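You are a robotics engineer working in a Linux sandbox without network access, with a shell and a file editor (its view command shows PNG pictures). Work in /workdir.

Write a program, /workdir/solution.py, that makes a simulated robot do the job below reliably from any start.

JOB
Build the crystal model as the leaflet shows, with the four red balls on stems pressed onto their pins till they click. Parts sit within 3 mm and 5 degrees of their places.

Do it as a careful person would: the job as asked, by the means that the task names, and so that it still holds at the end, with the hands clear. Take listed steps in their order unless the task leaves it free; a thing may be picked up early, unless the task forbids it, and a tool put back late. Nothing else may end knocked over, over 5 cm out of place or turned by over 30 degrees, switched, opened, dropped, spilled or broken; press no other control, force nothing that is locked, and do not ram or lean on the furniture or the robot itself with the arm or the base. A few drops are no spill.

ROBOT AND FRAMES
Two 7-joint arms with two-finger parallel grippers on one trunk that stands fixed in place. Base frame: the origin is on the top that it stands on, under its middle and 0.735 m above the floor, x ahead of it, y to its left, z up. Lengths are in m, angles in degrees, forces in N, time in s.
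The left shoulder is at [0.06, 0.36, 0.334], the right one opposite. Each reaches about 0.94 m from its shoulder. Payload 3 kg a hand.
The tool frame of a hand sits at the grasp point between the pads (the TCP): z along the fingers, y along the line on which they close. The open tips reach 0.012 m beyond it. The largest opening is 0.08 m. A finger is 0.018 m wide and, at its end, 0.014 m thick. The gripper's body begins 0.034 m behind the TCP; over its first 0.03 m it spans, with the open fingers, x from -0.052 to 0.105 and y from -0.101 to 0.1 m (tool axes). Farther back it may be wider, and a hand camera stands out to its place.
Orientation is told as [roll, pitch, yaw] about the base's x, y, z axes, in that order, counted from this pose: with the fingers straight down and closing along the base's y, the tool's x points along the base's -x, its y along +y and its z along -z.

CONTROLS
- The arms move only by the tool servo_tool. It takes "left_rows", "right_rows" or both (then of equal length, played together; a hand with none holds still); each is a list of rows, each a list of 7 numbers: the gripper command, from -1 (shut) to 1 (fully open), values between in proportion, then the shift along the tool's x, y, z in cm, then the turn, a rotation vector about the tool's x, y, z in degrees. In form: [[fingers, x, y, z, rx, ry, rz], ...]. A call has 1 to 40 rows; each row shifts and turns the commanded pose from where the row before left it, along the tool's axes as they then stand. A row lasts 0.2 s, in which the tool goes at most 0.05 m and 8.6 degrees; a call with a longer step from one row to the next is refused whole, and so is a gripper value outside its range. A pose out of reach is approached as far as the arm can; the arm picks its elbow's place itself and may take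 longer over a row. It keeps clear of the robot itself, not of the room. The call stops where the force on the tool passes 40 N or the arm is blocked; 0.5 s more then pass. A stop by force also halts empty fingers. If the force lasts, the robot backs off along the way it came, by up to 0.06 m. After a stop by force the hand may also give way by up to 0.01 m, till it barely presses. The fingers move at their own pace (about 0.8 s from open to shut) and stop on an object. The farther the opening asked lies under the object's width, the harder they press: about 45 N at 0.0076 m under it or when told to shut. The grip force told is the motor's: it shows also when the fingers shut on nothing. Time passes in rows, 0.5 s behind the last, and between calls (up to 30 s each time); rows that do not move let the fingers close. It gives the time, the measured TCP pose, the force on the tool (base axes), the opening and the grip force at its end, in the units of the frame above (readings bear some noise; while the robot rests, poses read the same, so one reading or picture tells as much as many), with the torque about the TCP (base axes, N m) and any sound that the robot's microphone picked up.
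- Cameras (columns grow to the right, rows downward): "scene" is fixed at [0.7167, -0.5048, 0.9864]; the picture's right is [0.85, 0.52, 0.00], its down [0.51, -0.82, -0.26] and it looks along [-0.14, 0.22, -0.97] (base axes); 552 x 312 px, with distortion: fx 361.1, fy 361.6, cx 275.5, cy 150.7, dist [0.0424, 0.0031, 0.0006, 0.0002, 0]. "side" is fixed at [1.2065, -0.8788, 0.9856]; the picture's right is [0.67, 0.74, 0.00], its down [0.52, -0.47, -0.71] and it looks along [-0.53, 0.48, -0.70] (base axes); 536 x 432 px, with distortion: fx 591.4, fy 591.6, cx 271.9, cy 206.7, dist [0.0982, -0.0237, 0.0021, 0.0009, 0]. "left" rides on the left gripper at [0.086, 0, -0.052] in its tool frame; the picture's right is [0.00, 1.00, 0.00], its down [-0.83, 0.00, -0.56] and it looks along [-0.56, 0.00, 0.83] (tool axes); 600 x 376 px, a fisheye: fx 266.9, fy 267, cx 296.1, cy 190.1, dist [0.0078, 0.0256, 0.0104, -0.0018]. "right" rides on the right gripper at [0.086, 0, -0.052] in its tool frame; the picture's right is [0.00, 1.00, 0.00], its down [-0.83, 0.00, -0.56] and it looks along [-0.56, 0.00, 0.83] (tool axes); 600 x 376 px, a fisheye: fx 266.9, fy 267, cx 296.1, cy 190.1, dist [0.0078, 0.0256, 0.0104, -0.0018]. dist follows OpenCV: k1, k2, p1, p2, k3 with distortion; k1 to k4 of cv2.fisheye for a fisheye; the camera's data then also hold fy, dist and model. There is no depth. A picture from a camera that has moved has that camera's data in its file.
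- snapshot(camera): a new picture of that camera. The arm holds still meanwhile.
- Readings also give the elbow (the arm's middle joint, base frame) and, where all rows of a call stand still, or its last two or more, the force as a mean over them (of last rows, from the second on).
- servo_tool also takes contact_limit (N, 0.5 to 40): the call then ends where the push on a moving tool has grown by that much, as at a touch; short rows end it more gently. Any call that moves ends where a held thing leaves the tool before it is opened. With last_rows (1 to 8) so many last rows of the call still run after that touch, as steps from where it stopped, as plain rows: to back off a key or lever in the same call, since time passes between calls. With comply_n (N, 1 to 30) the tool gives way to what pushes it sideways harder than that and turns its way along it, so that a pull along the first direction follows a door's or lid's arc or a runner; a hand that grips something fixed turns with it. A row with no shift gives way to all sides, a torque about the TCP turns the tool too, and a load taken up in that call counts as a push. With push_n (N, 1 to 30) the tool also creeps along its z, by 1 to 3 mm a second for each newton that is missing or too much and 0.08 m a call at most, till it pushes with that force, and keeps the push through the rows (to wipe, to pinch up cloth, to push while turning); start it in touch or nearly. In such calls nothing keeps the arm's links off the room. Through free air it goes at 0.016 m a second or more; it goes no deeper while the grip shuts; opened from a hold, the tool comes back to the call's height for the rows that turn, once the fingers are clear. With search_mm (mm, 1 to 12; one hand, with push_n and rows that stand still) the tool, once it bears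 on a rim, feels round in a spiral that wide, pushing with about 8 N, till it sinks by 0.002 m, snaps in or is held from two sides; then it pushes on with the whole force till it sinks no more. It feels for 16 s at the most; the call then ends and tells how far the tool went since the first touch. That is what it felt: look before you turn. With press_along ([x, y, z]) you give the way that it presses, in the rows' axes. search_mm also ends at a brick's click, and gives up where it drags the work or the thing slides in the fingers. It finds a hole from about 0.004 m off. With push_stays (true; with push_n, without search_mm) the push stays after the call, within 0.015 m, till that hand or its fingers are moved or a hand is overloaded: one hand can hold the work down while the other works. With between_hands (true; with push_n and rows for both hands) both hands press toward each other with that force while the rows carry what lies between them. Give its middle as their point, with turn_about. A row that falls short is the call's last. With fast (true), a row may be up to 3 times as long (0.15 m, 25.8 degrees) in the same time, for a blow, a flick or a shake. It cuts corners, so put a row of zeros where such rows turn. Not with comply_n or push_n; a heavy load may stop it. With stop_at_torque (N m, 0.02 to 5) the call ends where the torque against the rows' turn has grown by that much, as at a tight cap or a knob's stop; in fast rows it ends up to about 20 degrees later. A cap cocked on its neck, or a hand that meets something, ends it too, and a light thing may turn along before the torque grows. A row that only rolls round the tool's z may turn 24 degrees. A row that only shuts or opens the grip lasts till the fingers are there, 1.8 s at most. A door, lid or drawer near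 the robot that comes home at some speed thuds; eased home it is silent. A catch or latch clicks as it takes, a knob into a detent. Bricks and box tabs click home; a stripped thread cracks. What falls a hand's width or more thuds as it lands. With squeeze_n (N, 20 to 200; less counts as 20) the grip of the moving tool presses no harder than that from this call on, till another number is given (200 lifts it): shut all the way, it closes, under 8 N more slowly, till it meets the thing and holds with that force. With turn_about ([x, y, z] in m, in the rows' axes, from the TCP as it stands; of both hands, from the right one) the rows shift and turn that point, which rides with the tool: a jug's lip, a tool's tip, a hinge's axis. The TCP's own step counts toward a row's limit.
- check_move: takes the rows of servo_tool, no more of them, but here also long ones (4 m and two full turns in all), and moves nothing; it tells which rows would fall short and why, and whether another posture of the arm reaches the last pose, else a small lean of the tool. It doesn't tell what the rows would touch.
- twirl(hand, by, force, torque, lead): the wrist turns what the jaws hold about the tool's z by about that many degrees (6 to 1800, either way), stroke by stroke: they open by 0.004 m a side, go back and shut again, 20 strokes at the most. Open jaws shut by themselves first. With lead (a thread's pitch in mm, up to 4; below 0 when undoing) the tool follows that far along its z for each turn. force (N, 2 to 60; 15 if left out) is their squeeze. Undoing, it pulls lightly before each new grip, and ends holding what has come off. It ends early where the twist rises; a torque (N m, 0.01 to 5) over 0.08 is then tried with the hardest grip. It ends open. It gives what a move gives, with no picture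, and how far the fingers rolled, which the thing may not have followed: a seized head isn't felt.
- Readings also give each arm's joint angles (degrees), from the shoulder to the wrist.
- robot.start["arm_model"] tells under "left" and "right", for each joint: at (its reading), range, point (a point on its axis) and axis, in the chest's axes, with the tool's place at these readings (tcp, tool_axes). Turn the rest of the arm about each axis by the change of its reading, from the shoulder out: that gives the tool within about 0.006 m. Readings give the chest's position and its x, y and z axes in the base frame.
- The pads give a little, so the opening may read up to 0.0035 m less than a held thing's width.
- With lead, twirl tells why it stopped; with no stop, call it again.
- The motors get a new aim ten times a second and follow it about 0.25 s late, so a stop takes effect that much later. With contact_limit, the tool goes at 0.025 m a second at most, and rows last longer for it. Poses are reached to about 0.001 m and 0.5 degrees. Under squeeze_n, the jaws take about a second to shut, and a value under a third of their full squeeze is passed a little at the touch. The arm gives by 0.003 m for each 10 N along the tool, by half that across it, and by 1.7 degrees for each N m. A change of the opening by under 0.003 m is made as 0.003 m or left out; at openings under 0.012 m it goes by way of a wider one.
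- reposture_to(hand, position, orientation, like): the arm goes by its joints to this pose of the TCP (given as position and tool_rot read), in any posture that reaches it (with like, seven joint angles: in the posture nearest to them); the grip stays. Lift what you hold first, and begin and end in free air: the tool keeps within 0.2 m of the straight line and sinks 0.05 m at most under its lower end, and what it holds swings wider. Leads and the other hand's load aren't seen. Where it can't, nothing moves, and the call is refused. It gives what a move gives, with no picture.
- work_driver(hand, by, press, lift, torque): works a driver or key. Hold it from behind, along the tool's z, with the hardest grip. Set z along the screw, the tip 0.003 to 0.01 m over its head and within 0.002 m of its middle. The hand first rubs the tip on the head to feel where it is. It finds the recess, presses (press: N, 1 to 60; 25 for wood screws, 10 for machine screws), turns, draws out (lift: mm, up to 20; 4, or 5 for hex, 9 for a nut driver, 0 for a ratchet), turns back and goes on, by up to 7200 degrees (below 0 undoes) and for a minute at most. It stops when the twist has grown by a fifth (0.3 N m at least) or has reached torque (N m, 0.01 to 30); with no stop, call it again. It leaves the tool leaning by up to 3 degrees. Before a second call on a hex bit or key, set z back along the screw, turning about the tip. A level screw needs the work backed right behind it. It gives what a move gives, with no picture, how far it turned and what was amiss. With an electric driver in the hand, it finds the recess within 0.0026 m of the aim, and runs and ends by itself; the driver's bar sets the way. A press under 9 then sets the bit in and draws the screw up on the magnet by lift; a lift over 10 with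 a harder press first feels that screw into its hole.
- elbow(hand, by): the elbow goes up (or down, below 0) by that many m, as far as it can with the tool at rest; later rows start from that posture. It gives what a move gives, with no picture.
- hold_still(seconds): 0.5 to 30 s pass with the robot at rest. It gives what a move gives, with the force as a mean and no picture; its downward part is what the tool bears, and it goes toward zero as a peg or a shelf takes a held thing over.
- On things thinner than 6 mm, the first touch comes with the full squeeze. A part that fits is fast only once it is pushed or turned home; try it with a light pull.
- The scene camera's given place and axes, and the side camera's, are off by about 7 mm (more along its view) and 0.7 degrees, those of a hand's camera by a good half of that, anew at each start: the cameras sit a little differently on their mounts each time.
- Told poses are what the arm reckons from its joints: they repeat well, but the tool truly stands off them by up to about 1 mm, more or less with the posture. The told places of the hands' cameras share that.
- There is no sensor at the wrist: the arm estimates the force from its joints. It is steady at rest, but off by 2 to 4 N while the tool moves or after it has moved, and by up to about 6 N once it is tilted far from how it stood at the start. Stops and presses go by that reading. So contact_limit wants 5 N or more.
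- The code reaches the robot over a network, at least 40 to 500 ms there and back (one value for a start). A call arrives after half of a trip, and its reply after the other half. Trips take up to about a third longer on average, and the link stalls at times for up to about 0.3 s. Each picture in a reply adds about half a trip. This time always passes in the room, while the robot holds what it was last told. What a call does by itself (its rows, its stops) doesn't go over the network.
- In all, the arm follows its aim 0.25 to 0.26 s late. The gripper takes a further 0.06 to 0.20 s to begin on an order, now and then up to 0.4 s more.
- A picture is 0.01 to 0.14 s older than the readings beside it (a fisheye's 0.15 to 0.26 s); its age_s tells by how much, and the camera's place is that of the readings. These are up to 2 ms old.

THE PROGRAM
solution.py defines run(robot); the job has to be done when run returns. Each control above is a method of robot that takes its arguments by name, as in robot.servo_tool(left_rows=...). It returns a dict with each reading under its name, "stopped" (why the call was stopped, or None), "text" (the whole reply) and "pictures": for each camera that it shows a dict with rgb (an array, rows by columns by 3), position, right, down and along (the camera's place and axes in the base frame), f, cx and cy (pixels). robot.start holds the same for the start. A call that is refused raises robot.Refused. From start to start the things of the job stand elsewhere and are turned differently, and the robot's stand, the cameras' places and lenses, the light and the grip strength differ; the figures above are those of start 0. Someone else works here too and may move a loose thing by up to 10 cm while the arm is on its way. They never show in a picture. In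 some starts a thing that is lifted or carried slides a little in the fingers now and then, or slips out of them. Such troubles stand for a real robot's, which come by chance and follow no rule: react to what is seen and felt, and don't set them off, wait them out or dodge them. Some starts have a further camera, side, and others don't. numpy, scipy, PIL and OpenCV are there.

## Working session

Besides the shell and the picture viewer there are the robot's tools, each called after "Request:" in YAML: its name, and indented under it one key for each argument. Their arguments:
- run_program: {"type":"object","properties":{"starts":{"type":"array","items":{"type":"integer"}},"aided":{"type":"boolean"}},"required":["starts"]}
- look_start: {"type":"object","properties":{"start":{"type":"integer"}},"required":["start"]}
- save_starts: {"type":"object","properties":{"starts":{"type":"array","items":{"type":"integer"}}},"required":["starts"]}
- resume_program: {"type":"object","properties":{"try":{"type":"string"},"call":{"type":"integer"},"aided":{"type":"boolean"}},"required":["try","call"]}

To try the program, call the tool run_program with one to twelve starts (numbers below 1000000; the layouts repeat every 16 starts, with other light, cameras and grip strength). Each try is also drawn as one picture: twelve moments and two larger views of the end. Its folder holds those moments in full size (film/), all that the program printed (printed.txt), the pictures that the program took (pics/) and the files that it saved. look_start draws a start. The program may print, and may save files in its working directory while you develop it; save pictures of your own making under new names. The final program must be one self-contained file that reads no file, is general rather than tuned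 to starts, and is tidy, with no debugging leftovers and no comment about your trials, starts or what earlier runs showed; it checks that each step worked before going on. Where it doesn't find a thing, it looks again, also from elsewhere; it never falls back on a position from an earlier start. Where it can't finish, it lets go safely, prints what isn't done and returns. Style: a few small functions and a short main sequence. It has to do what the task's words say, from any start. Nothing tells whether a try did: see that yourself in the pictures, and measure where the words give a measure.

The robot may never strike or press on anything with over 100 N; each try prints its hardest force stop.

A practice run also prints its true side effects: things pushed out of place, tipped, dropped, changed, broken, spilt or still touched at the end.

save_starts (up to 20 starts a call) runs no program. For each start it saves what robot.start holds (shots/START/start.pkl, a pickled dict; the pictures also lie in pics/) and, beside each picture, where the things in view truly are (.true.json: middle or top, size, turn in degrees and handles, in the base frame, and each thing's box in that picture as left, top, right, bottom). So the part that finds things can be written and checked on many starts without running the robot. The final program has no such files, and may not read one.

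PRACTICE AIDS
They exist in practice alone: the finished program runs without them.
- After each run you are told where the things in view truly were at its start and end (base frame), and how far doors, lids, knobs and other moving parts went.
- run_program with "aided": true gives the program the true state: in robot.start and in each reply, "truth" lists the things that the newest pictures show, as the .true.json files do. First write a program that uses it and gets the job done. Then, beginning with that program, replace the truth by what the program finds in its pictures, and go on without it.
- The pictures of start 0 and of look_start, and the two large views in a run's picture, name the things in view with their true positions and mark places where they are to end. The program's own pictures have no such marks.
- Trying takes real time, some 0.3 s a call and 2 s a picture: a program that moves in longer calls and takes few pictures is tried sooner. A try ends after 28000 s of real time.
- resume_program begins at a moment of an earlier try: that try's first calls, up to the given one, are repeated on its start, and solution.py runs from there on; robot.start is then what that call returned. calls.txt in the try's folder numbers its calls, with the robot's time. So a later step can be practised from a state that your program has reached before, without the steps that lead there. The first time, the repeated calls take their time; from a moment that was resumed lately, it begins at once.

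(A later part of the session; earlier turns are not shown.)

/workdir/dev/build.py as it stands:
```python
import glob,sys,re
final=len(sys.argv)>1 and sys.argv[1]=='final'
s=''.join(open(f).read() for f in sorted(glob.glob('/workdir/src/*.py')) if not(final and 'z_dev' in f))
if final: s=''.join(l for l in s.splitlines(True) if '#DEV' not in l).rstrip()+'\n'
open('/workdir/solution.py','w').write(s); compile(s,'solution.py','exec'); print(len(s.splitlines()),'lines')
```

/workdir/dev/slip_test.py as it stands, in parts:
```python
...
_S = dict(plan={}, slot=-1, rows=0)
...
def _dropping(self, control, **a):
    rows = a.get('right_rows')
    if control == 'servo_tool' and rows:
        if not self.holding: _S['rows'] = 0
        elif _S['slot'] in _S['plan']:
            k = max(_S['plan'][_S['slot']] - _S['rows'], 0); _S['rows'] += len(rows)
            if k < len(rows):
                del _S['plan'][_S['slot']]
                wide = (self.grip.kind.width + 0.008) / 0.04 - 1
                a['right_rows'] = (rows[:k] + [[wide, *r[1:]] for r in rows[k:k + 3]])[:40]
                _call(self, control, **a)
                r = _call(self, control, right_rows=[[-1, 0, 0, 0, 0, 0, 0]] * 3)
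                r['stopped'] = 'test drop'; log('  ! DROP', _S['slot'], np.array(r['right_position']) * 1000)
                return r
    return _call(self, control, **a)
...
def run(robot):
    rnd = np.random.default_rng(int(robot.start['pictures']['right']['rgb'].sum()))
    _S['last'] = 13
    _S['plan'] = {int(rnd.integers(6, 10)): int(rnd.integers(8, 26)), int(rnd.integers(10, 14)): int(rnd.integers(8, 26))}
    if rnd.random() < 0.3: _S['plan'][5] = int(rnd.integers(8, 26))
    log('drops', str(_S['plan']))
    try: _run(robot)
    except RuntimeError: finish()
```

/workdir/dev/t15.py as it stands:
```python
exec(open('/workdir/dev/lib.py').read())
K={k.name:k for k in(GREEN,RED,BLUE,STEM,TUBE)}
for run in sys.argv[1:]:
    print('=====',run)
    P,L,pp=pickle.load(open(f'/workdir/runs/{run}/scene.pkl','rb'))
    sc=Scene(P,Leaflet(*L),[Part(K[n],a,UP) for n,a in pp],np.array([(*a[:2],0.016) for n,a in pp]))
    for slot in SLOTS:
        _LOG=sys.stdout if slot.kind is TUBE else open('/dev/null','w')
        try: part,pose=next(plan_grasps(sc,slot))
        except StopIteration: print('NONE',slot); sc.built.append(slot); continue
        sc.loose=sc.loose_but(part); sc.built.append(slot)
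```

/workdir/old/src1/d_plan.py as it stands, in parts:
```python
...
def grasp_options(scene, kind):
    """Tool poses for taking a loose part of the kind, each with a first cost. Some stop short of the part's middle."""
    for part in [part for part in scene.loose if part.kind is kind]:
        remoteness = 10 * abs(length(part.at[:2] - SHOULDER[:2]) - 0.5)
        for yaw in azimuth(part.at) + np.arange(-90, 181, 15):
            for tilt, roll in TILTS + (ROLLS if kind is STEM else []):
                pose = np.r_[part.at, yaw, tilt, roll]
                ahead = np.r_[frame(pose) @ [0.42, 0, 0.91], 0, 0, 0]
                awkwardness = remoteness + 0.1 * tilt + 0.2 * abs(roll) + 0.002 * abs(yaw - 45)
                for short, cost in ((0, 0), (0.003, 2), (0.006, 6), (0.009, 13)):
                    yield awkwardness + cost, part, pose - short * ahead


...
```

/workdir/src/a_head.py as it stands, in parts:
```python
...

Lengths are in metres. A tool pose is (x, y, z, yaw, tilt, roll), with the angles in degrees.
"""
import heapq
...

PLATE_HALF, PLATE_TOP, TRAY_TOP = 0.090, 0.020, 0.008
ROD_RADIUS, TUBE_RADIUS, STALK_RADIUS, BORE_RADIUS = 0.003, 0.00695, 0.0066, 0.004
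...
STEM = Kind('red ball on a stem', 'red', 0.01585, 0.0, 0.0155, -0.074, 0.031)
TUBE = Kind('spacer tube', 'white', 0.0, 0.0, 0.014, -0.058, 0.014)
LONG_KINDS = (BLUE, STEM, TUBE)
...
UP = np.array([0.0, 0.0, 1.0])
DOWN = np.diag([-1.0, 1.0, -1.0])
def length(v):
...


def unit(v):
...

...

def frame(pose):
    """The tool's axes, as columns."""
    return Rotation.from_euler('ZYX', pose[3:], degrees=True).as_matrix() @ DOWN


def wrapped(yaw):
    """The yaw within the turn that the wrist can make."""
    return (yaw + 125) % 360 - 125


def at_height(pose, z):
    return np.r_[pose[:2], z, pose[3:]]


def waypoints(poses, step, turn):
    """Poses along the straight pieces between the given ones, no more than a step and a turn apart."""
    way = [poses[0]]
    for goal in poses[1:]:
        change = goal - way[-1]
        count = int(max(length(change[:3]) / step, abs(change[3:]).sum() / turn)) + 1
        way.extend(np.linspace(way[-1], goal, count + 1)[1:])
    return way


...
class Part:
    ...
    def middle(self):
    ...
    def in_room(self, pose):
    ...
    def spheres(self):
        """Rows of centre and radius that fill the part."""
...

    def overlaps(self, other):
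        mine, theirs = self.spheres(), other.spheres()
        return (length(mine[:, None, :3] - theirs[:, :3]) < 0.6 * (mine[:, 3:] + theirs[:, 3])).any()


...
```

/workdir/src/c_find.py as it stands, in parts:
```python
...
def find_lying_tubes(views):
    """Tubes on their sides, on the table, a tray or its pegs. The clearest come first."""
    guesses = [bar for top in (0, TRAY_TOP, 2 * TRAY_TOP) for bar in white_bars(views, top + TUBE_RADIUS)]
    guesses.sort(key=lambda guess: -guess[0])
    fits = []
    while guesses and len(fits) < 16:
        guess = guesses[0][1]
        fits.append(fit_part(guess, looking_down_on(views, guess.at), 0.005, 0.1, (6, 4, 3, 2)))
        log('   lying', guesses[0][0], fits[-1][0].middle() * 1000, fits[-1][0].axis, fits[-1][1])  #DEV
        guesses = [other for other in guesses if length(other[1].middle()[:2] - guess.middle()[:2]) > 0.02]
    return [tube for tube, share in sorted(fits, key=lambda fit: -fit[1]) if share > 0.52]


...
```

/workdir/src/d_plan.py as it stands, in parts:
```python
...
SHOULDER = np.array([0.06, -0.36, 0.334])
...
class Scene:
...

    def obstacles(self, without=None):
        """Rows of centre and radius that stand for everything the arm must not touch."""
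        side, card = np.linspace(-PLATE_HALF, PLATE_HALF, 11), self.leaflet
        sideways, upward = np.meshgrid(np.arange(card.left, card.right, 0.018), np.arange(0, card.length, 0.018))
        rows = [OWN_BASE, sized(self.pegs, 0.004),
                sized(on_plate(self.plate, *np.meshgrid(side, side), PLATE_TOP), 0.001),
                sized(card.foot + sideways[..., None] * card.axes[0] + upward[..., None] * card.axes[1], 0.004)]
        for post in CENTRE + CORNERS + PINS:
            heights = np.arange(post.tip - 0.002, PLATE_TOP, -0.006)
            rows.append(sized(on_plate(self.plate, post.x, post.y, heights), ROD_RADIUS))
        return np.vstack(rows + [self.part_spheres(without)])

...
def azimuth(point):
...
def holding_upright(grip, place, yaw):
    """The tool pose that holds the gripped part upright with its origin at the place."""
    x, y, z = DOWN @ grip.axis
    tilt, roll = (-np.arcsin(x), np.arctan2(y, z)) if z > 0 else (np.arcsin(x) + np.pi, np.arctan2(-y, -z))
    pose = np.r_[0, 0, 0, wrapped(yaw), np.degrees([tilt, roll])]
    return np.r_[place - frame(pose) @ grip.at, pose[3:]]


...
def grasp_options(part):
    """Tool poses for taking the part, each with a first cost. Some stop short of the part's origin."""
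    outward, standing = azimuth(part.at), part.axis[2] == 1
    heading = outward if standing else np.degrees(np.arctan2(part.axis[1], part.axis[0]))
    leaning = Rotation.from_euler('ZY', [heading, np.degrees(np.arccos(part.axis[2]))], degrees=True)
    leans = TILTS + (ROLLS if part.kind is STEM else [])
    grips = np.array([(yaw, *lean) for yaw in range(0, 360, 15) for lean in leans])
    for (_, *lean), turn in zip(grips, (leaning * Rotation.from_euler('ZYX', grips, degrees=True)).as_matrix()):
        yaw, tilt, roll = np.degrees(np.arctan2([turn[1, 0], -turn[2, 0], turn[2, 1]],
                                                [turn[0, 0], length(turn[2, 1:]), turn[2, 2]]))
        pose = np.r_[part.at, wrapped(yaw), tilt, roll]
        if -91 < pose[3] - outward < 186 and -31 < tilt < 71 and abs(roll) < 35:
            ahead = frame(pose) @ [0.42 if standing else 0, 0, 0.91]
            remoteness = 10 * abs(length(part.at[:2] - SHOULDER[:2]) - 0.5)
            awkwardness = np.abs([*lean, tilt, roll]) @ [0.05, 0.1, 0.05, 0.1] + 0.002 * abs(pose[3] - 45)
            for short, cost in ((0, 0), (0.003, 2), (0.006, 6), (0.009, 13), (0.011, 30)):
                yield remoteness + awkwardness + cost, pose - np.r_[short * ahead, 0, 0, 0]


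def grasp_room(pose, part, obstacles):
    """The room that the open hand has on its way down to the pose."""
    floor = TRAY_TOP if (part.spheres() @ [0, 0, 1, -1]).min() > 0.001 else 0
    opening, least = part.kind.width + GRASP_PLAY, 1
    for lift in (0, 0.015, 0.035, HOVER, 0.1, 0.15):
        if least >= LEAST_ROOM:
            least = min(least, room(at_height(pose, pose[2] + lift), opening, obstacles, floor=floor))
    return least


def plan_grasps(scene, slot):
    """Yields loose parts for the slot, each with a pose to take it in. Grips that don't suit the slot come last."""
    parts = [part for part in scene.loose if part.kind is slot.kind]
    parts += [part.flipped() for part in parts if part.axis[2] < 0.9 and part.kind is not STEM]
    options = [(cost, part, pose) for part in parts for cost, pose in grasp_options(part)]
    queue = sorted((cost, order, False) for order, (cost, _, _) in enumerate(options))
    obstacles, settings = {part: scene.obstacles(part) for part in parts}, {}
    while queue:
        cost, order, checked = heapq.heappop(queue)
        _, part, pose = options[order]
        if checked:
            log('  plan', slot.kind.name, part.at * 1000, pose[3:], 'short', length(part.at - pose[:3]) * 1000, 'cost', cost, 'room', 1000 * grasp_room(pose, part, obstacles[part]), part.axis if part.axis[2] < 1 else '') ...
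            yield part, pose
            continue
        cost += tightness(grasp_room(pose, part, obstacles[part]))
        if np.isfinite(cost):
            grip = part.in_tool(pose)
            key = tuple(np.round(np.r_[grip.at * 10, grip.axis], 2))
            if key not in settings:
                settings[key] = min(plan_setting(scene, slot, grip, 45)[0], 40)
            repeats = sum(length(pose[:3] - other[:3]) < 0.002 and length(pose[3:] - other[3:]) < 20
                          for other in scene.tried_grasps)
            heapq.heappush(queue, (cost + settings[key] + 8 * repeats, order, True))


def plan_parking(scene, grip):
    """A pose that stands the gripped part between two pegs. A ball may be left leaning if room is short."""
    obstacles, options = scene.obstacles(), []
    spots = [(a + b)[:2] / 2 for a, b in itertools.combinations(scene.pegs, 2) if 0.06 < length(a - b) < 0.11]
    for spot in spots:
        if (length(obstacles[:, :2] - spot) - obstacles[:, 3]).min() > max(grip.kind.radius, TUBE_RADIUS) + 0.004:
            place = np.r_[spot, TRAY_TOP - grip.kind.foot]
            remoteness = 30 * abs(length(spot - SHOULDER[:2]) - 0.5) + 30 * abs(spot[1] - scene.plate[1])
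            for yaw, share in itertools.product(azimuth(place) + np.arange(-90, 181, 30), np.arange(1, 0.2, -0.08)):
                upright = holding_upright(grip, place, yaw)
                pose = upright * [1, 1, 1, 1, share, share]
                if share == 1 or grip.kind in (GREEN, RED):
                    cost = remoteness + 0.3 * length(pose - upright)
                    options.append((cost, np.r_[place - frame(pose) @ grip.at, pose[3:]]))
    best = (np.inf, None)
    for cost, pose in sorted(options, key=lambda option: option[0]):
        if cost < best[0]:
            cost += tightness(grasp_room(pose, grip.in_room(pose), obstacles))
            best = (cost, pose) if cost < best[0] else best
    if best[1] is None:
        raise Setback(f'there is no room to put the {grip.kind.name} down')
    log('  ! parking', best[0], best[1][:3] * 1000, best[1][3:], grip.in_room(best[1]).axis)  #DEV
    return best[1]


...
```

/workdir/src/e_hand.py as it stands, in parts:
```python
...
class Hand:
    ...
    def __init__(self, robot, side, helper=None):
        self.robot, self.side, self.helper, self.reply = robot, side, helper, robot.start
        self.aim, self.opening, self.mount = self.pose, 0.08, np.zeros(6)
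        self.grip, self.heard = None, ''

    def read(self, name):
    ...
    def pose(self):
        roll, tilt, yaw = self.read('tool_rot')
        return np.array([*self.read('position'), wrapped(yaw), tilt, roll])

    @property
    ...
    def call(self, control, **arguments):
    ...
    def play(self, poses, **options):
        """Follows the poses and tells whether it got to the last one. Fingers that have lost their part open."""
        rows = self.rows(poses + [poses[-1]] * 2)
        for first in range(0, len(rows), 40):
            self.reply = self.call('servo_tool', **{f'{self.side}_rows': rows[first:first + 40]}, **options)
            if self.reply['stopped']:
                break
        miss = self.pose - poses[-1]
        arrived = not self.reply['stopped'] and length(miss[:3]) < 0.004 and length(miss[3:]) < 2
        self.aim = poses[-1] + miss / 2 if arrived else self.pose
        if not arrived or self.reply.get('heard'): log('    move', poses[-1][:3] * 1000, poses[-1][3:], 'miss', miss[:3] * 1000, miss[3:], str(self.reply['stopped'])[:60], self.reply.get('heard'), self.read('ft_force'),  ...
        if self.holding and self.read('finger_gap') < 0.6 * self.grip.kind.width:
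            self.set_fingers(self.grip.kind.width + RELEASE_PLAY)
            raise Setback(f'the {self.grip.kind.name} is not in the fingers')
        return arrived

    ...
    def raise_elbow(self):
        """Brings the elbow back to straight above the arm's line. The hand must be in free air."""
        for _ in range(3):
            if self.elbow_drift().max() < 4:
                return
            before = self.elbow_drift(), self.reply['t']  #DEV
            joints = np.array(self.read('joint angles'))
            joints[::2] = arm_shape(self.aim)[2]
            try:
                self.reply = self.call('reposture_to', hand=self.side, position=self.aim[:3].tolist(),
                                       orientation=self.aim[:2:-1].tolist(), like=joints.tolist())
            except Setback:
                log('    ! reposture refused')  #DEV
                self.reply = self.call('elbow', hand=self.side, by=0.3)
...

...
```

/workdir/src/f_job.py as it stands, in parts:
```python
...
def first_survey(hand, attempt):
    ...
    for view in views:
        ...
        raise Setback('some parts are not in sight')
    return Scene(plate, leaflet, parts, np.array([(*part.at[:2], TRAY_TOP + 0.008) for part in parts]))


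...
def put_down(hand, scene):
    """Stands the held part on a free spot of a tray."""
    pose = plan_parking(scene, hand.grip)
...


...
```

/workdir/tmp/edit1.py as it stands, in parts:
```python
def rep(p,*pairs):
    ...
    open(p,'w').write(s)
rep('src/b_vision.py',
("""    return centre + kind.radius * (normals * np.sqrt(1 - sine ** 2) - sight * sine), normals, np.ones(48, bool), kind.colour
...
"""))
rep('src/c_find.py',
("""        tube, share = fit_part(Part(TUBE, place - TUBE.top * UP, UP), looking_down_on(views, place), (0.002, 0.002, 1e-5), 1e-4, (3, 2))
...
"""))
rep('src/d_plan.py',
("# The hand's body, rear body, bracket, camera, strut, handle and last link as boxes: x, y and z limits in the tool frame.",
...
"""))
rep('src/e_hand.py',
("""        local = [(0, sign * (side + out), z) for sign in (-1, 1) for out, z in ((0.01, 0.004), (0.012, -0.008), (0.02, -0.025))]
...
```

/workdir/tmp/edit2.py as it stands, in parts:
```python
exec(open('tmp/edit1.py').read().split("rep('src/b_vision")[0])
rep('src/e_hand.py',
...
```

View /workdir/tmp/m.png

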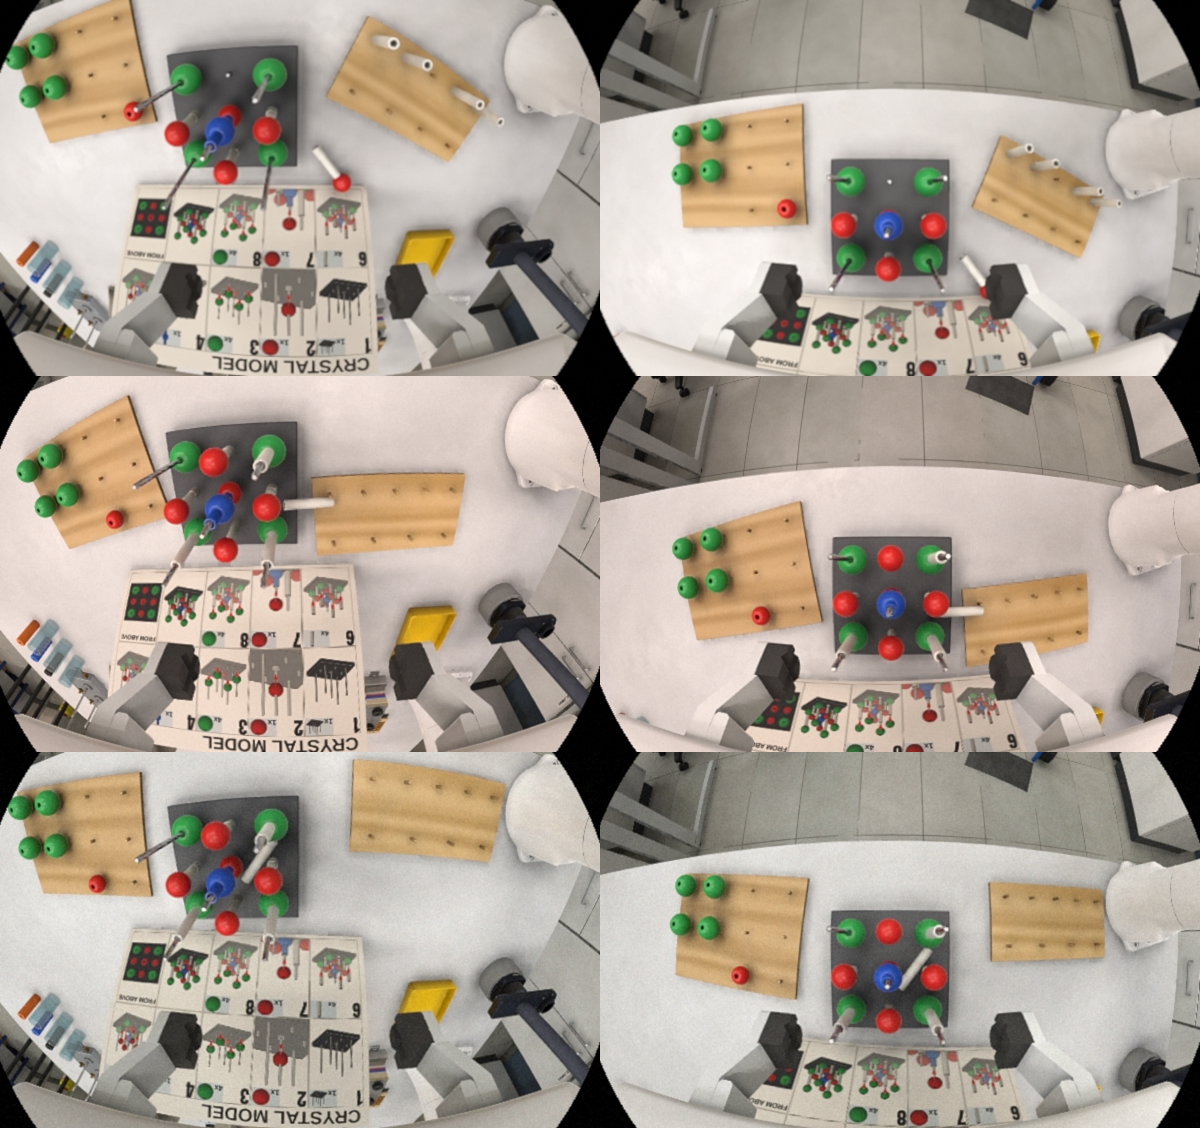

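```bash
cd /workdir && cat > tmp/edit3.py <<'E'
exec(open('tmp/edit1.py').read().split("rep('src/b_vision")[0])
rep('src/a_head.py',
("""Lengths are in metres. A tool pose is (x, y, z, yaw, tilt, roll), with the angles in degrees.
""","""Lengths are in metres. A tool pose is (x, y, z, yaw, tilt, roll), in degrees: the hand, pointing down, is tilted
about the line on which its fingers close, then rolled, then turned by the yaw.
"""),
("""def frame(pose):
    \"\"\"The tool's axes, as columns.\"\"\"
    return Rotation.from_euler('ZYX', pose[3:], degrees=True).as_matrix() @ DOWN


def wrapped(yaw):
    \"\"\"The yaw within the turn that the wrist can make.\"\"\"
    return (yaw + 125) % 360 - 125
""","""def wrapped(yaw):
    \"\"\"The yaw within the turn that the wrist can make.\"\"\"
    return (yaw + 125) % 360 - 125


def turn_of(pose):
    return Rotation.from_euler('YXZ'.lower(), np.asarray(pose)[..., [4, 5, 3]], degrees=True)


def pose_of(place, turn):
    tilt, roll, yaw = turn.as_euler('yxz', degrees=True)
    return np.r_[place, wrapped(yaw), tilt, roll]


def frame(pose):
    \"\"\"The tool's axes, as columns.\"\"\"
    return turn_of(pose).as_matrix() @ DOWN
""".replace("'YXZ'.lower()","'yxz'").replace("np.asarray(pose)[..., [4, 5, 3]]","pose[[4, 5, 3]]")))
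rep('src/d_plan.py',
("""    tilt, roll = (-np.arcsin(x), np.arctan2(y, z)) if z > 0 else (np.arcsin(x) + np.pi, np.arctan2(-y, -z))
    pose = np.r_[0, 0, 0, wrapped(yaw), np.degrees([tilt, roll])]
""","""    pose = np.r_[0, 0, 0, wrapped(yaw), np.degrees([np.arctan2(-x, z), np.arcsin(y)])]
"""),
("""    grips = np.array([(yaw, *lean) for yaw in range(0, 360, 15) for lean in leans])
    for (_, *lean), turn in zip(grips, (leaning * Rotation.from_euler('ZYX', grips, degrees=True)).as_matrix()):
        yaw, tilt, roll = np.degrees(np.arctan2([turn[1, 0], -turn[2, 0], turn[2, 1]],
                                                [turn[0, 0], length(turn[2, 1:]), turn[2, 2]]))
        pose = np.r_[part.at, wrapped(yaw), tilt, roll]
        if -91 < pose[3] - outward < 186 and -31 < tilt < 71 and abs(roll) < 35:
""","""    for spin, lean in itertools.product(range(0, 360, 15), leans):
        pose = pose_of(part.at, leaning * turn_of(np.r_[part.at, spin, lean]))
        yaw, tilt, roll = pose[3:]
        if -91 < yaw - outward < 186 and -31 < tilt < 71 and abs(roll) < 35:
"""),
("0.002 * abs(pose[3] - 45)","0.002 * abs(yaw - 45)"),
("""    options = [(cost, part, pose) for part in parts for cost, pose in grasp_options(part)]
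""","""    options = [(cost - 50 * scene.lies_on_plate(part), part, pose) for part in parts for cost, pose in grasp_options(part)]
"""),
("""Yields loose parts for the slot, each with a pose to take it in. Grips that don't suit the slot come last.\"\"\"""",
 """Yields loose parts for the slot, each with a pose to take it in.

    Parts that have fallen on the plate come first, and grips that don't suit the slot last.
    \"\"\""""),
("""    def obstacles(self, without=None):
""","""    def lies_on_plate(self, part):
        return length(part.middle()[:2] - self.plate[:2]) < PLATE_HALF * 1.3

    def obstacles(self, without=None):
"""))
rep('src/d_plan.py',
("""    options = [(cost - 50 * scene.lies_on_plate(part), part, pose) for part in parts for cost, pose in grasp_options(part)]
""","""    options = [(cost - 50 * scene.lies_on_plate(part), part, pose)
               for part in parts for cost, pose in grasp_options(part)]
"""))
rep('src/e_hand.py',
("""        roll, tilt, yaw = self.read('tool_rot')
        return np.array([*self.read('position'), wrapped(yaw), tilt, roll])
""","""        return pose_of(self.read('position'), Rotation.from_euler('xyz', self.read('tool_rot'), degrees=True))
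"""),
("length(miss[:3]) < 0.004 and length(miss[3:]) < 2\n","length(miss[:3]) < 0.007 and length(miss[3:]) < 3\n"),
("""            try:
                self.reply = self.call('reposture_to', hand=self.side, position=self.aim[:3].tolist(),
                                       orientation=self.aim[:2:-1].tolist(), like=joints.tolist())
""","""            orientation = turn_of(self.aim).as_euler('xyz', degrees=True)
            try:
                self.reply = self.call('reposture_to', hand=self.side, position=self.aim[:3].tolist(),
                                       orientation=orientation.tolist(), like=joints.tolist())
"""))
E
python3 tmp/edit3.py && python3 dev/build.py && cat > tmp/chk.py <<'E'
exec(open('/workdir/dev/lib.py').read())
p=np.array([0,0,0,40,30,0.]); print(np.allclose(frame(p),Rotation.from_euler('ZYX',p[3:],degrees=True).as_matrix()@DOWN))
p=np.array([0,0,0,140,0,20.]); print(np.allclose(frame(p),Rotation.from_euler('ZYX',p[3:],degrees=True).as_matrix()@DOWN))
p=np.array([0,0,0,140,110,10.]); print(pose_of(p[:3],turn_of(p)))
for a in ([-.9,.1,.3],[.9,.1,.3],[.2,-.1,-.9],[.98,.05,.01]):
    g=Part(TUBE,np.array([.001,0,.004]),unit(np.array(a))); q=holding_upright(g,np.array([.5,0,.1]),30); print(np.round(q,3),np.round(g.in_room(q).axis,4),g.in_room(q).at)
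t=time.time(); list(grasp_options(Part(STEM,np.array([.3,-.2,.08]),UP))); print(time.time()-t)
E
python3 tmp/chk.py; python3 dev/t15.py 014_start53; grep -n "pose\[4\]\|pose\[5\]\|\[3:\]" src/*.py | grep -v DEV
```

```text
1341 lines
True
True
[  0.   0.   0. 140. 110.  10.]
[   0.496   -0.002    0.1     30.    -108.435    6.017] [-0.  0.  1.] [0.5 0.  0.1]
[  0.503   0.002   0.098  30.    108.435   6.017] [-0.  0.  1.] [0.5 0.  0.1]
[ 0.501  0.001  0.104 30.    12.529 -6.19 ] [ 0. -0.  1.] [0.5 0.  0.1]
[ 0.503  0.002  0.099 30.    90.585  2.921] [-0.  0.  1.] [0.5 0.  0.1]
0.04519343376159668
===== 014_start53
  plan spacer tube [364.1 -357.7 66.0] [45.4 10.0 0.0] short 0 cost 4.53 room 16.5 
  plan spacer tube [315.1 -358.5 66.0] [45.3 20.0 0.0] short 0 cost 6.02 room 15.4 
  plan spacer tube [217.1 -360.1 66.0] [15.0 42.0 0.0] short 0 cost 9.98 room 14.7 
  plan spacer tube [168.2 -360.7 66.0] [-0.40 65.0 0.0] short 9.02 cost 29.4 room 4.71 
src/a_head.py:102:    return np.r_[pose[:2], z, pose[3:]]
src/a_head.py:110:        count = int(max(length(change[:3]) / step, abs(change[3:]).sum() / turn)) + 1
src/b_vision.py:25:        self.axes = self.told @ Rotation.from_rotvec(mount[3:]).as_matrix()
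src/d_plan.py:109:    return np.r_[place - frame(pose) @ grip.at, pose[3:]]
src/d_plan.py:145:        yaw, tilt, roll = pose[3:]
src/d_plan.py:188:            repeats = sum(length(pose[:3] - other[:3]) < 0.002 and length(pose[3:] - other[3:]) < 20
src/d_plan.py:206:                    options.append((cost, np.r_[place - frame(pose) @ grip.at, pose[3:]]))
src/e_hand.py:53:        arrived = not self.reply['stopped'] and length(miss[:3]) < 0.007 and length(miss[3:]) < 3
src/f_job.py:194:        if length(miss[:2]) < 0.004 and length(miss[3:]) < 2:
```

```bash
cd /workdir && sed -n '/^def plan_parking/,/^def turning_place/p' src/d_plan.py && cat > tmp/edit4.py <<'E'
exec(open('tmp/edit1.py').read().split("rep('src/b_vision")[0])
s=open('src/d_plan.py').read()
a,b=s.index('def plan_parking'),s.index("    best = (np.inf, None)")
s=s[:a]+'''def parking_options(grip, spot):
    """Tool poses that set the gripped part down at a spot, each with a first cost. Upright is best."""
    place = np.r_[spot, TRAY_TOP - grip.kind.foot]
    shares = (1, 0) if grip.kind in LONG_KINDS else np.arange(1, 0.2, -0.08)
    for yaw, share in itertools.product(azimuth(place) + np.arange(-90, 181, 30), shares):
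        upright = holding_upright(grip, place, yaw)
        pose = upright * [1, 1, 1, 1, share, share]
        cost = 0.3 * length(pose - upright)
        pose[:3] = place - frame(pose) @ grip.at
        if share == 0:
            pose[2] += PEG_TOP - grip.in_room(pose).lowest()
        yield cost + 100 * (share == 0), pose


def plan_parking(scene, grip):
    """A pose that sets the gripped part down on a tray, between two pegs."""
    obstacles, options = scene.obstacles(), []
    spots = [(a + b)[:2] / 2 for a, b in itertools.combinations(scene.pegs, 2) if 0.06 < length(a - b) < 0.11]
    for spot in spots:
        if (length(obstacles[:, :2] - spot) - obstacles[:, 3]).min() > max(grip.kind.radius, TUBE_RADIUS) + 0.004:
            remoteness = 30 * abs(length(spot - SHOULDER[:2]) - 0.5) + 30 * abs(spot[1] - scene.plate[1])
            options += [(remoteness + cost, pose) for cost, pose in parking_options(grip, spot)]
'''+s[b:]
open('src/d_plan.py','w').write(s)
rep('src/d_plan.py',
("(part.spheres() @ [0, 0, 1, -1]).min() > 0.001","part.lowest() > 0.001"))
rep('src/a_head.py',
("PLATE_HALF, PLATE_TOP, TRAY_TOP = 0.090, 0.020, 0.008","PLATE_HALF, PLATE_TOP, TRAY_TOP, PEG_TOP = 0.090, 0.020, 0.008, 0.016"),
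("""    def overlaps(self, other):
""","""    def lowest(self):
        return (self.spheres() @ [0, 0, 1, -1]).min()

    def overlaps(self, other):
"""),
('''def wrapped(yaw):
    """The yaw within the turn that the wrist can make."""
    return (yaw + 125) % 360 - 125
''','''def wrapped(yaw, near=55):
    """The yaw within half a turn of another one, by default of the middle of the wrist's range."""
    return (yaw - near + 180) % 360 + near - 180
'''),
("def pose_of(place, turn):","def pose_of(place, turn, near=55):"),
("np.r_[place, wrapped(yaw), tilt, roll]","np.r_[place, wrapped(yaw, near), tilt, roll]"))
rep('src/c_find.py',("for top in (0, TRAY_TOP, 2 * TRAY_TOP) for bar","for top in (0, TRAY_TOP, PEG_TOP) for bar"))
rep('src/f_job.py',("TRAY_TOP + 0.008) for part","PEG_TOP) for part"),
("Stands the held part on a free spot of a tray.","Sets the held part down on a free spot of a tray."))
rep('src/e_hand.py',
("""        self.aim, self.opening, self.mount = self.pose, 0.08, np.zeros(6)
        self.grip, self.heard = None, ''
""","""        self.aim, self.mount, self.opening, self.grip, self.heard = np.zeros(6), np.zeros(6), 0.08, None, ''
        self.aim = self.pose
"""),
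("""        return pose_of(self.read('position'), Rotation.from_euler('xyz', self.read('tool_rot'), degrees=True))
""","""        turn = Rotation.from_euler('xyz', self.read('tool_rot'), degrees=True)
        return pose_of(self.read('position'), turn, near=self.aim[3])
"""))
E
python3 tmp/edit4.py && python3 dev/build.py && python3 dev/t11.py 40 41 2>&1 | tail -30
```

```text
def plan_parking(scene, grip):
    """A pose that stands the gripped part between two pegs. A ball may be left leaning if room is short."""
    obstacles, options = scene.obstacles(), []
    spots = [(a + b)[:2] / 2 for a, b in itertools.combinations(scene.pegs, 2) if 0.06 < length(a - b) < 0.11]
    for spot in spots:
        if (length(obstacles[:, :2] - spot) - obstacles[:, 3]).min() > max(grip.kind.radius, TUBE_RADIUS) + 0.004:
            place = np.r_[spot, TRAY_TOP - grip.kind.foot]
            remoteness = 30 * abs(length(spot - SHOULDER[:2]) - 0.5) + 30 * abs(spot[1] - scene.plate[1])
            for yaw, share in itertools.product(azimuth(place) + np.arange(-90, 181, 30), np.arange(1, 0.2, -0.08)):
                upright = holding_upright(grip, place, yaw)
                pose = upright * [1, 1, 1, 1, share, share]
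                if share == 1 or grip.kind in (GREEN, RED):
                    cost = remoteness + 0.3 * length(pose - upright)
                    options.append((cost, np.r_[place - frame(pose) @ grip.at, pose[3:]]))
    best = (np.inf, None)
    for cost, pose in sorted(options, key=lambda option: option[0]):
        if cost < best[0]:
            cost += tightness(grasp_room(pose, grip.in_room(pose), obstacles))
            best = (cost, pose) if cost < best[0] else best
    if best[1] is None:
        raise Setback(f'there is no room to put the {grip.kind.name} down')
    log('  ! parking', best[0], best[1][:3] * 1000, best[1][3:], grip.in_room(best[1]).axis)  #DEV
    return best[1]


def turning_place(pose):
1353 lines
  ! parking 36.5 [736.6 -246.0 23.8] [39.5 30.8 -0.00] [-0.76 -0.62 0.19]
  plan green ball [862.5 -331.8 27.0] [137.0 10.0 0.0] short 0 cost 4.66 room 8.45 
  plan green ball [699.6 -273.9 28.4] [-63.5 21.9 0.00] short 0 cost 8.69 room 8.09 [-0.30 0.61 0.73]
      set 2.17 0.016 151 tilt [65.0 0.00] t 2.38
  plan green ball [919.6 -247.2 27.0] [172.5 30.0 0.00] short 0 cost 11.5 room 4.95 
  plan green ball [933.4 -317.8 27.0] [182.8 30.0 0.0] short 3.01 cost 9.52 room 8.34 
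===== 41
  plan red ball [795.5 -144.2 13.5] [76.4 0.0 0.0] short 3.01 cost 9.03 room 7.23 
  plan green ball [789.2 -318.7 27.0] [48.2 0.0 0.0] short 0 cost 5.55 room 10 
  plan green ball [766.9 -352.4 27.0] [105.6 0.0 0.0] short 0 cost 5.43 room 10 
  plan green ball [793.5 -391.3 27.0] [42.6 0.0 0.0] short 0 cost 5.59 room 10 
  plan green ball [860.5 -314.5 27.0] [123.3 10.0 0.00] short 0 cost 7.8 room 8.45 
NONE Slot(kind=Kind(name='blue ball', colour='blue', radius=0.0171, centre=-0.0315, top=0.01, foot=-0.073, width=0.014), post=Post(x=0.0, y=0.0, tip=0.1645), height=0.1275)
  plan red ball on a stem [326.8 -241.7 82.0] [-6.1 0.0 -10.0] short 0 cost 7.04 room 13.7 
  plan red ball on a stem [268.7 -215.8 82.0] [-55.4 0.0 -15.0] short 0 cost 9.55 room 9.31 
  plan red ball on a stem [210.9 -190.2 82.0] [33.4 50.0 0.00] short 0 cost 10.5 room 28.2 
NONE Slot(kind=Kind(name='red ball on a stem', colour='red', radius=0.01585, centre=0.0, top=0.0155, foot=-0.074, width=0.031), post=Post(x=0.0, y=-0.055, tip=0.034), height=0.096)
  plan spacer tube [221.1 -282.3 66.0] [18.8 35.0 0.00] short 0 cost 8.27 room 12.3 [0.00 0.00 1.00]
      set 1.61 45 142 tilt [35.0 0.00] t 1.46
  plan spacer tube [176.4 -262.5 66.0] [42.1 42.0 0.00] short 0 cost 8.96 room 11.5 [0.00 -0.00 1.00]
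      set 1.28 60 137 tilt [42.0 0.00] t 1.04
  plan spacer tube [338.6 -321.7 14.7] [131.1 -18.9 0.0] short 10 cost 44.8 room 4.23 [0.66 -0.75 0.02]
      set 3.02 -90 118 tilt [70.0 0.00] t 0.648
NONE Slot(kind=Kind(name='spacer tube', colour='white', radius=0.0, centre=0.0, top=0.014, foot=-0.058, width=0.014), post=Post(x=0.055, y=-0.055, tip=0.17), height=0.118)
  plan red ball [712.2 -252.4 21.5] [39.4 0.0 0.0] short 3.01 cost 7.15 room 5.34 
  plan green ball [865.4 -386.6 27.0] [133.1 10.0 0.0] short 0 cost 4.68 room 8.45 
  plan green ball [701.4 -315.8 28.2] [-30.2 17.2 0.0] short 0 cost 6.01 room 8.77 [-0.59 0.34 0.73]
      set 0.541 30 151 tilt [60.0 -0.00] t 0.629
  plan green ball [932.7 -309.8 27.0] [153.3 39.0 0.0] short 3.01 cost 11.2 room 7.71 
  plan green ball [937.5 -381.8 27.0] [178.6 35.0 0.0] short 0 cost 9.67 room 6.43 
```

```bash
cd /workdir && python3 - <<'E'
s=open('dev/slip_test.py').read()
s=s.replace("""        elif _S['slot'] in _S['plan']:
""","""        elif _S['slot'] in _S['thread'] and 'contact_limit' in a:
            _S['thread'].remove(_S['slot']); _S['plan'][_S['slot']] = _S['rows'] + len(rows) - 5
        if self.holding and _S['slot'] in _S['plan']:
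""").replace("_S['last'] = 13","_S['last'] = 13; _S['thread'] = [0, 2]")
open('dev/slip_test.py','w').write(s)
E
python3 dev/build.py && cat dev/slip_test.py >> solution.py
```

```text
1353 lines
```

Request:
run_program:
  starts: [103,108,110,111]

```text
start 103: the program ran to its end; ended at 887 s after 448 calls; force stops 0; side effects: none; picture: runs/017_start103/film.png
truly, at the start (base frame, m): strontium ball middle [0.72, -0.294, 0.027], turned -2.0 degrees; spacer tube middle [0.168, -0.322, 0.044], turned -6.0 degrees; strontium ball middle [0.723, -0.222, 0.027], turned -2.0 degrees; strontium ball middle [0.792, -0.296, 0.027], turned -2.0 degrees; spacer tube middle [0.217, -0.326, 0.044], turned -6.0 degrees; strontium ball middle [0.795, -0.224, 0.027], turned -2.0 degrees; strontium ball middle [0.864, -0.298, 0.027], turned -2.0 degrees; spacer tube middle [0.315, -0.336, 0.044], turned -6.0 degrees; strontium ball middle [0.867, -0.226, 0.027], turned -2.0 degrees; strontium ball middle [0.936, -0.301, 0.027], turned -2.0 degrees; spacer tube middle [0.363, -0.34, 0.044], turned -6.0 degrees; strontium ball middle [0.939, -0.229, 0.027], turned -2.0 degrees; oxygen ball middle [0.725, -0.15, 0.022], turned -2.0 degrees; oxygen ball middle [0.797, -0.152, 0.022], turned -2.0 degrees; titanium ball middle [0.266, -0.331, 0.049], turned -6.0 degrees; oxygen stem middle [0.179, -0.242, 0.053], turned 84.0 degrees
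truly, at the end (base frame, m): strontium ball middle [0.495, -0.184, 0.041], turned 5.0 degrees; spacer tube middle [0.605, -0.295, 0.096], turned -27.0 degrees; strontium ball middle [0.605, -0.184, 0.041], turned 15.0 degrees; strontium ball middle [0.495, -0.294, 0.041], turned 7.0 degrees; spacer tube middle [0.494, -0.295, 0.096], turned 72.0 degrees; strontium ball middle [0.605, -0.295, 0.041], turned 18.0 degrees; strontium ball middle [0.864, -0.298, 0.027], turned -2.0 degrees; spacer tube middle [0.606, -0.186, 0.096], turned 4.0 degrees; strontium ball middle [0.867, -0.226, 0.027], turned -2.0 degrees; strontium ball middle [0.936, -0.301, 0.027], turned -2.0 degrees; spacer tube middle [0.495, -0.185, 0.096], turned 25.0 degrees; strontium ball middle [0.938, -0.229, 0.027], turned -2.0 degrees; oxygen ball middle [0.55, -0.24, 0.041], turned -3.0 degrees; oxygen ball middle [0.797, -0.152, 0.022], turned -2.0 degrees; titanium ball middle [0.55, -0.24, 0.096], turned 58.0 degrees; oxygen stem middle [0.55, -0.295, 0.067], turned 75.0 degrees
Starting afresh, since the red ball is not in the fingers.
Starting afresh, since the green ball is not in the fingers.
Starting afresh, since the red ball on a stem is not in the fingers.
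Starting afresh, since the spacer tube is not in the fingers.

start 108: the program ran to its end; ended at 950 s after 462 calls; force stops 0; side effects: none; picture: runs/017_start108/film.png
truly, at the start (base frame, m): strontium ball middle [0.717, -0.313, 0.027], turned -20.0 degrees; spacer tube middle [0.193, -0.278, 0.044], turned -26.0 degrees; strontium ball middle [0.742, -0.246, 0.027], turned -20.0 degrees; strontium ball middle [0.785, -0.338, 0.027], turned -20.0 degrees; spacer tube middle [0.237, -0.3, 0.044], turned -26.0 degrees; strontium ball middle [0.809, -0.27, 0.027], turned -20.0 degrees; strontium ball middle [0.852, -0.363, 0.027], turned -20.0 degrees; spacer tube middle [0.325, -0.342, 0.044], turned -26.0 degrees; strontium ball middle [0.877, -0.295, 0.027], turned -20.0 degrees; strontium ball middle [0.92, -0.387, 0.027], turned -20.0 degrees; spacer tube middle [0.37, -0.363, 0.044], turned -26.0 degrees; strontium ball middle [0.945, -0.319, 0.027], turned -20.0 degrees; oxygen ball middle [0.766, -0.178, 0.022], turned -20.0 degrees; oxygen ball middle [0.834, -0.203, 0.022], turned -20.0 degrees; titanium ball middle [0.281, -0.321, 0.049], turned -26.0 degrees; oxygen stem middle [0.23, -0.207, 0.053], turned 64.0 degrees
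truly, at the end (base frame, m): strontium ball middle [0.496, -0.185, 0.041], turned 4.0 degrees; spacer tube middle [0.193, -0.278, 0.044], turned -26.0 degrees; strontium ball middle [0.605, -0.184, 0.041], turned 16.0 degrees; strontium ball middle [0.495, -0.295, 0.041], turned 7.0 degrees; spacer tube middle [0.237, -0.3, 0.044], turned -26.0 degrees; strontium ball middle [0.605, -0.294, 0.041], turned 3.0 degrees; strontium ball middle [0.852, -0.363, 0.027], turned -20.0 degrees; spacer tube middle [0.325, -0.342, 0.044], turned -26.0 degrees; strontium ball middle [0.877, -0.295, 0.027], turned -20.0 degrees; strontium ball middle [0.92, -0.387, 0.027], turned -20.0 degrees; spacer tube middle [0.37, -0.363, 0.044], turned -26.0 degrees; strontium ball middle [0.945, -0.319, 0.027], turned -20.0 degrees; oxygen ball middle [0.55, -0.24, 0.041], turned 9.0 degrees; oxygen ball middle [0.834, -0.203, 0.022], turned -20.0 degrees; titanium ball middle [0.55, -0.239, 0.096], turned -21.0 degrees; oxygen stem middle [0.605, -0.24, 0.067], turned 23.0 degrees
Starting afresh, since the red ball is not in the fingers.
Starting afresh, since the green ball is not in the fingers.
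Starting afresh, since the red ball on a stem is not in the fingers.
Starting afresh, since no red ball on a stem is where the hand can take it.
Starting afresh, since no red ball on a stem is where the hand can take it.
Starting afresh, since no red ball on a stem is where the hand can take it.
Starting afresh, since no red ball on a stem is where the hand can take it.
Starting afresh, since no red ball on a stem is where the hand can take it.
Starting afresh, since no red ball on a stem is where the hand can take it.
Starting afresh, since no red ball on a stem is where the hand can take it.
Not done, since no red ball on a stem is where the hand can take it. Still to go on: red ball on a stem, spacer tube, spacer tube, spacer tube, spacer tube, red ball, green ball, green ball, green ball, green ball

start 110: the program ran to its end; ended at 822 s after 384 calls; force stops 1, the hardest at 82 N; side effects: cm stem1 is still touched; picture: runs/017_start110/film.png
truly, at the start (base frame, m): strontium ball middle [0.742, -0.362, 0.027], turned 19.0 degrees; spacer tube middle [0.219, -0.251, 0.044], turned 5.0 degrees; strontium ball middle [0.718, -0.294, 0.027], turned 19.0 degrees; strontium ball middle [0.81, -0.338, 0.027], turned 19.0 degrees; spacer tube middle [0.268, -0.247, 0.044], turned 5.0 degrees; strontium ball middle [0.786, -0.27, 0.027], turned 19.0 degrees; strontium ball middle [0.878, -0.314, 0.027], turned 19.0 degrees; spacer tube middle [0.366, -0.239, 0.044], turned 5.0 degrees; strontium ball middle [0.854, -0.246, 0.027], turned 19.0 degrees; strontium ball middle [0.946, -0.29, 0.027], turned 19.0 degrees; spacer tube middle [0.415, -0.234, 0.044], turned 5.0 degrees; strontium ball middle [0.922, -0.222, 0.027],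 turned 19.0 degrees; oxygen ball middle [0.694, -0.226, 0.022], turned 19.0 degrees; oxygen ball middle [0.762, -0.202, 0.022], turned 19.0 degrees; titanium ball middle [0.317, -0.243, 0.049], turned 5.0 degrees; oxygen stem middle [0.216, -0.171, 0.053], turned 95.0 degrees
truly, at the end (base frame, m): strontium ball middle [0.606, -0.185, 0.041], turned 34.0 degrees; spacer tube middle [0.219, -0.251, 0.044], turned 5.0 degrees; strontium ball middle [0.496, -0.185, 0.041], turned 13.0 degrees; strontium ball middle [0.606, -0.294, 0.041], turned 32.0 degrees; spacer tube middle [0.268, -0.247, 0.044], turned 5.0 degrees; strontium ball middle [0.496, -0.295, 0.041], turned 26.0 degrees; strontium ball middle [0.878, -0.314, 0.027], turned 19.0 degrees; spacer tube middle [0.366, -0.239, 0.044], turned 5.0 degrees; strontium ball middle [0.854, -0.246, 0.027], turned 19.0 degrees; strontium ball middle [0.946, -0.29, 0.027], turned 19.0 degrees; spacer tube middle [0.415, -0.234, 0.044], turned 5.0 degrees; strontium ball middle [0.922, -0.222, 0.027], turned 19.0 degrees; oxygen ball middle [0.551, -0.239, 0.041], turned -5.0 degrees; oxygen ball middle [0.762, -0.202, 0.022], turned 19.0 degrees; titanium ball middle [0.55, -0.239, 0.096], turned 33.0 degrees; oxygen stem middle [0.605, -0.24, 0.067], turned 43.0 degrees
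Starting afresh, since the red ball is not in the fingers.
Starting afresh, since the green ball is not in the fingers.
Starting afresh, since the blue ball is not in the fingers.
Starting afresh, since the red ball on a stem is not in the fingers.
Starting afresh, since the red ball on a stem has to be gripped another way.
Starting afresh, since the arm did not get where it was sent (out of reach).
Starting afresh, since the arm did not get where it was sent (out of reach).
Starting afresh, since the arm did not get where it was sent (out of reach).
Starting afresh, since the arm did not get where it was sent (out of reach).
Starting afresh, since the arm did not get where it was sent (out of reach).
Starting afresh, since the arm did not get where it was sent (out of reach).
Not done, since the arm did not get where it was sent (out of reach). Still to go on: red ball on a stem, spacer tube, spacer tube, spacer tube, spacer tube, red ball, green ball, green ball, green ball, green ball
Starting afresh, since the arm did not get where it was sent (out of reach).
Starting afresh, since the arm did not get where it was sent (out of reach).
The hand is not clear, since the arm did not get where it was sent (stopped in row 5 (right hand): the force on the tool passed its limit at 82 N (the readings are from after the stop); the commanded pose is now the measured one).

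start 111: the program crashed; ended at 55 s after 26 calls; force stops 0; side effects: none; picture: runs/017_start111/film.png
truly, at the start (base frame, m): strontium ball middle [0.741, -0.37, 0.027], turned 6.0 degrees; spacer tube middle [0.205, -0.361, 0.044], turned -3.0 degrees; strontium ball middle [0.733, -0.298, 0.027], turned 6.0 degrees; strontium ball middle [0.813, -0.362, 0.027], turned 6.0 degrees; spacer tube middle [0.254, -0.364, 0.044], turned -3.0 degrees; strontium ball middle [0.805, -0.29, 0.027], turned 6.0 degrees; strontium ball middle [0.884, -0.354, 0.027], turned 6.0 degrees; spacer tube middle [0.352, -0.369, 0.044], turned -3.0 degrees; strontium ball middle [0.876, -0.283, 0.027], turned 6.0 degrees; strontium ball middle [0.956, -0.346, 0.027], turned 6.0 degrees; spacer tube middle [0.401, -0.372, 0.044], turned -3.0 degrees; strontium ball middle [0.948, -0.275, 0.027], turned 6.0 degrees; oxygen ball middle [0.725, -0.227, 0.022], turned 6.0 degrees; oxygen ball middle [0.797, -0.219, 0.022], turned 6.0 degrees; titanium ball middle [0.303, -0.366, 0.049], turned -3.0 degrees; oxygen stem middle [0.212, -0.282, 0.053], turned 87.0 degrees
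truly, at the end (base frame, m): strontium ball middle [0.741, -0.37, 0.027], turned 6.0 degrees; spacer tube middle [0.205, -0.361, 0.044], turned -3.0 degrees; strontium ball middle [0.733, -0.298, 0.027], turned 6.0 degrees; strontium ball middle [0.813, -0.362, 0.027], turned 6.0 degrees; spacer tube middle [0.254, -0.364, 0.044], turned -3.0 degrees; strontium ball middle [0.805, -0.29, 0.027], turned 6.0 degrees; strontium ball middle [0.884, -0.354, 0.027], turned 6.0 degrees; spacer tube middle [0.352, -0.369, 0.044], turned -3.0 degrees; strontium ball middle [0.876, -0.283, 0.027], turned 6.0 degrees; strontium ball middle [0.956, -0.346, 0.027], turned 6.0 degrees; spacer tube middle [0.401, -0.372, 0.044], turned -3.0 degrees; strontium ball middle [0.948, -0.275, 0.027], turned 6.0 degrees; oxygen ball middle [0.725, -0.227, 0.022], turned 6.0 degrees; oxygen ball middle [0.797, -0.219, 0.022], turned 6.0 degrees; titanium ball middle [0.303, -0.366, 0.049], turned -3.0 degrees; oxygen stem middle [0.212, -0.282, 0.053], turned 87.0 degrees
Traceback (most recent call last):
  File "solution.py", line 1387, in run
    try: _run(robot)
         ~~~~^^^^^^^
  File "solution.py", line 1322, in run
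    scene = persist(partial(first_survey, hand), 4)
  File "solution.py", line 1063, in persist
    return step(attempt)
  File "solution.py", line 1099, in first_survey
    parts = find_parts(views, leaflet, [])
  File "solution.py", line 677, in find_parts
    keep(identify(views, kind, centre) for centre in find_balls(views, kind) if not on_leaflet(leaflet, centre)
    ~~~~^^^^^^^^^^^^^^^^^^^^^^^^^^^^^^^^^^^^^^^^^^^^^^^^^^^^^^^^^^^^^^^^^^^^^^^^^^^^^^^^^^^^^^^^^^^^^^^^^^^^^^^
  File "solution.py", line 672, in keep
    for part in candidates:
                ^^^^^^^^^^
  File "solution.py", line 677, in <genexpr>
    keep(identify(views, kind, centre) for centre in find_balls(views, kind) if not on_leaflet(leaflet, centre)
         ~~~~~~~~^^^^^^^^^^^^^^^^^^^^^
  File "solution.py", line 651, in identify
    part, support = find_axis(near, kind, centre)
                    ~~~~~~~~~^^^^^^^^^^^^^^^^^^^^
  File "solution.py", line 562, in find_axis
    best = axes[scores.argmax()]
                ~~~~~~~~~~~~~^^
ValueError: attempt to get argmax of an empty sequence
```

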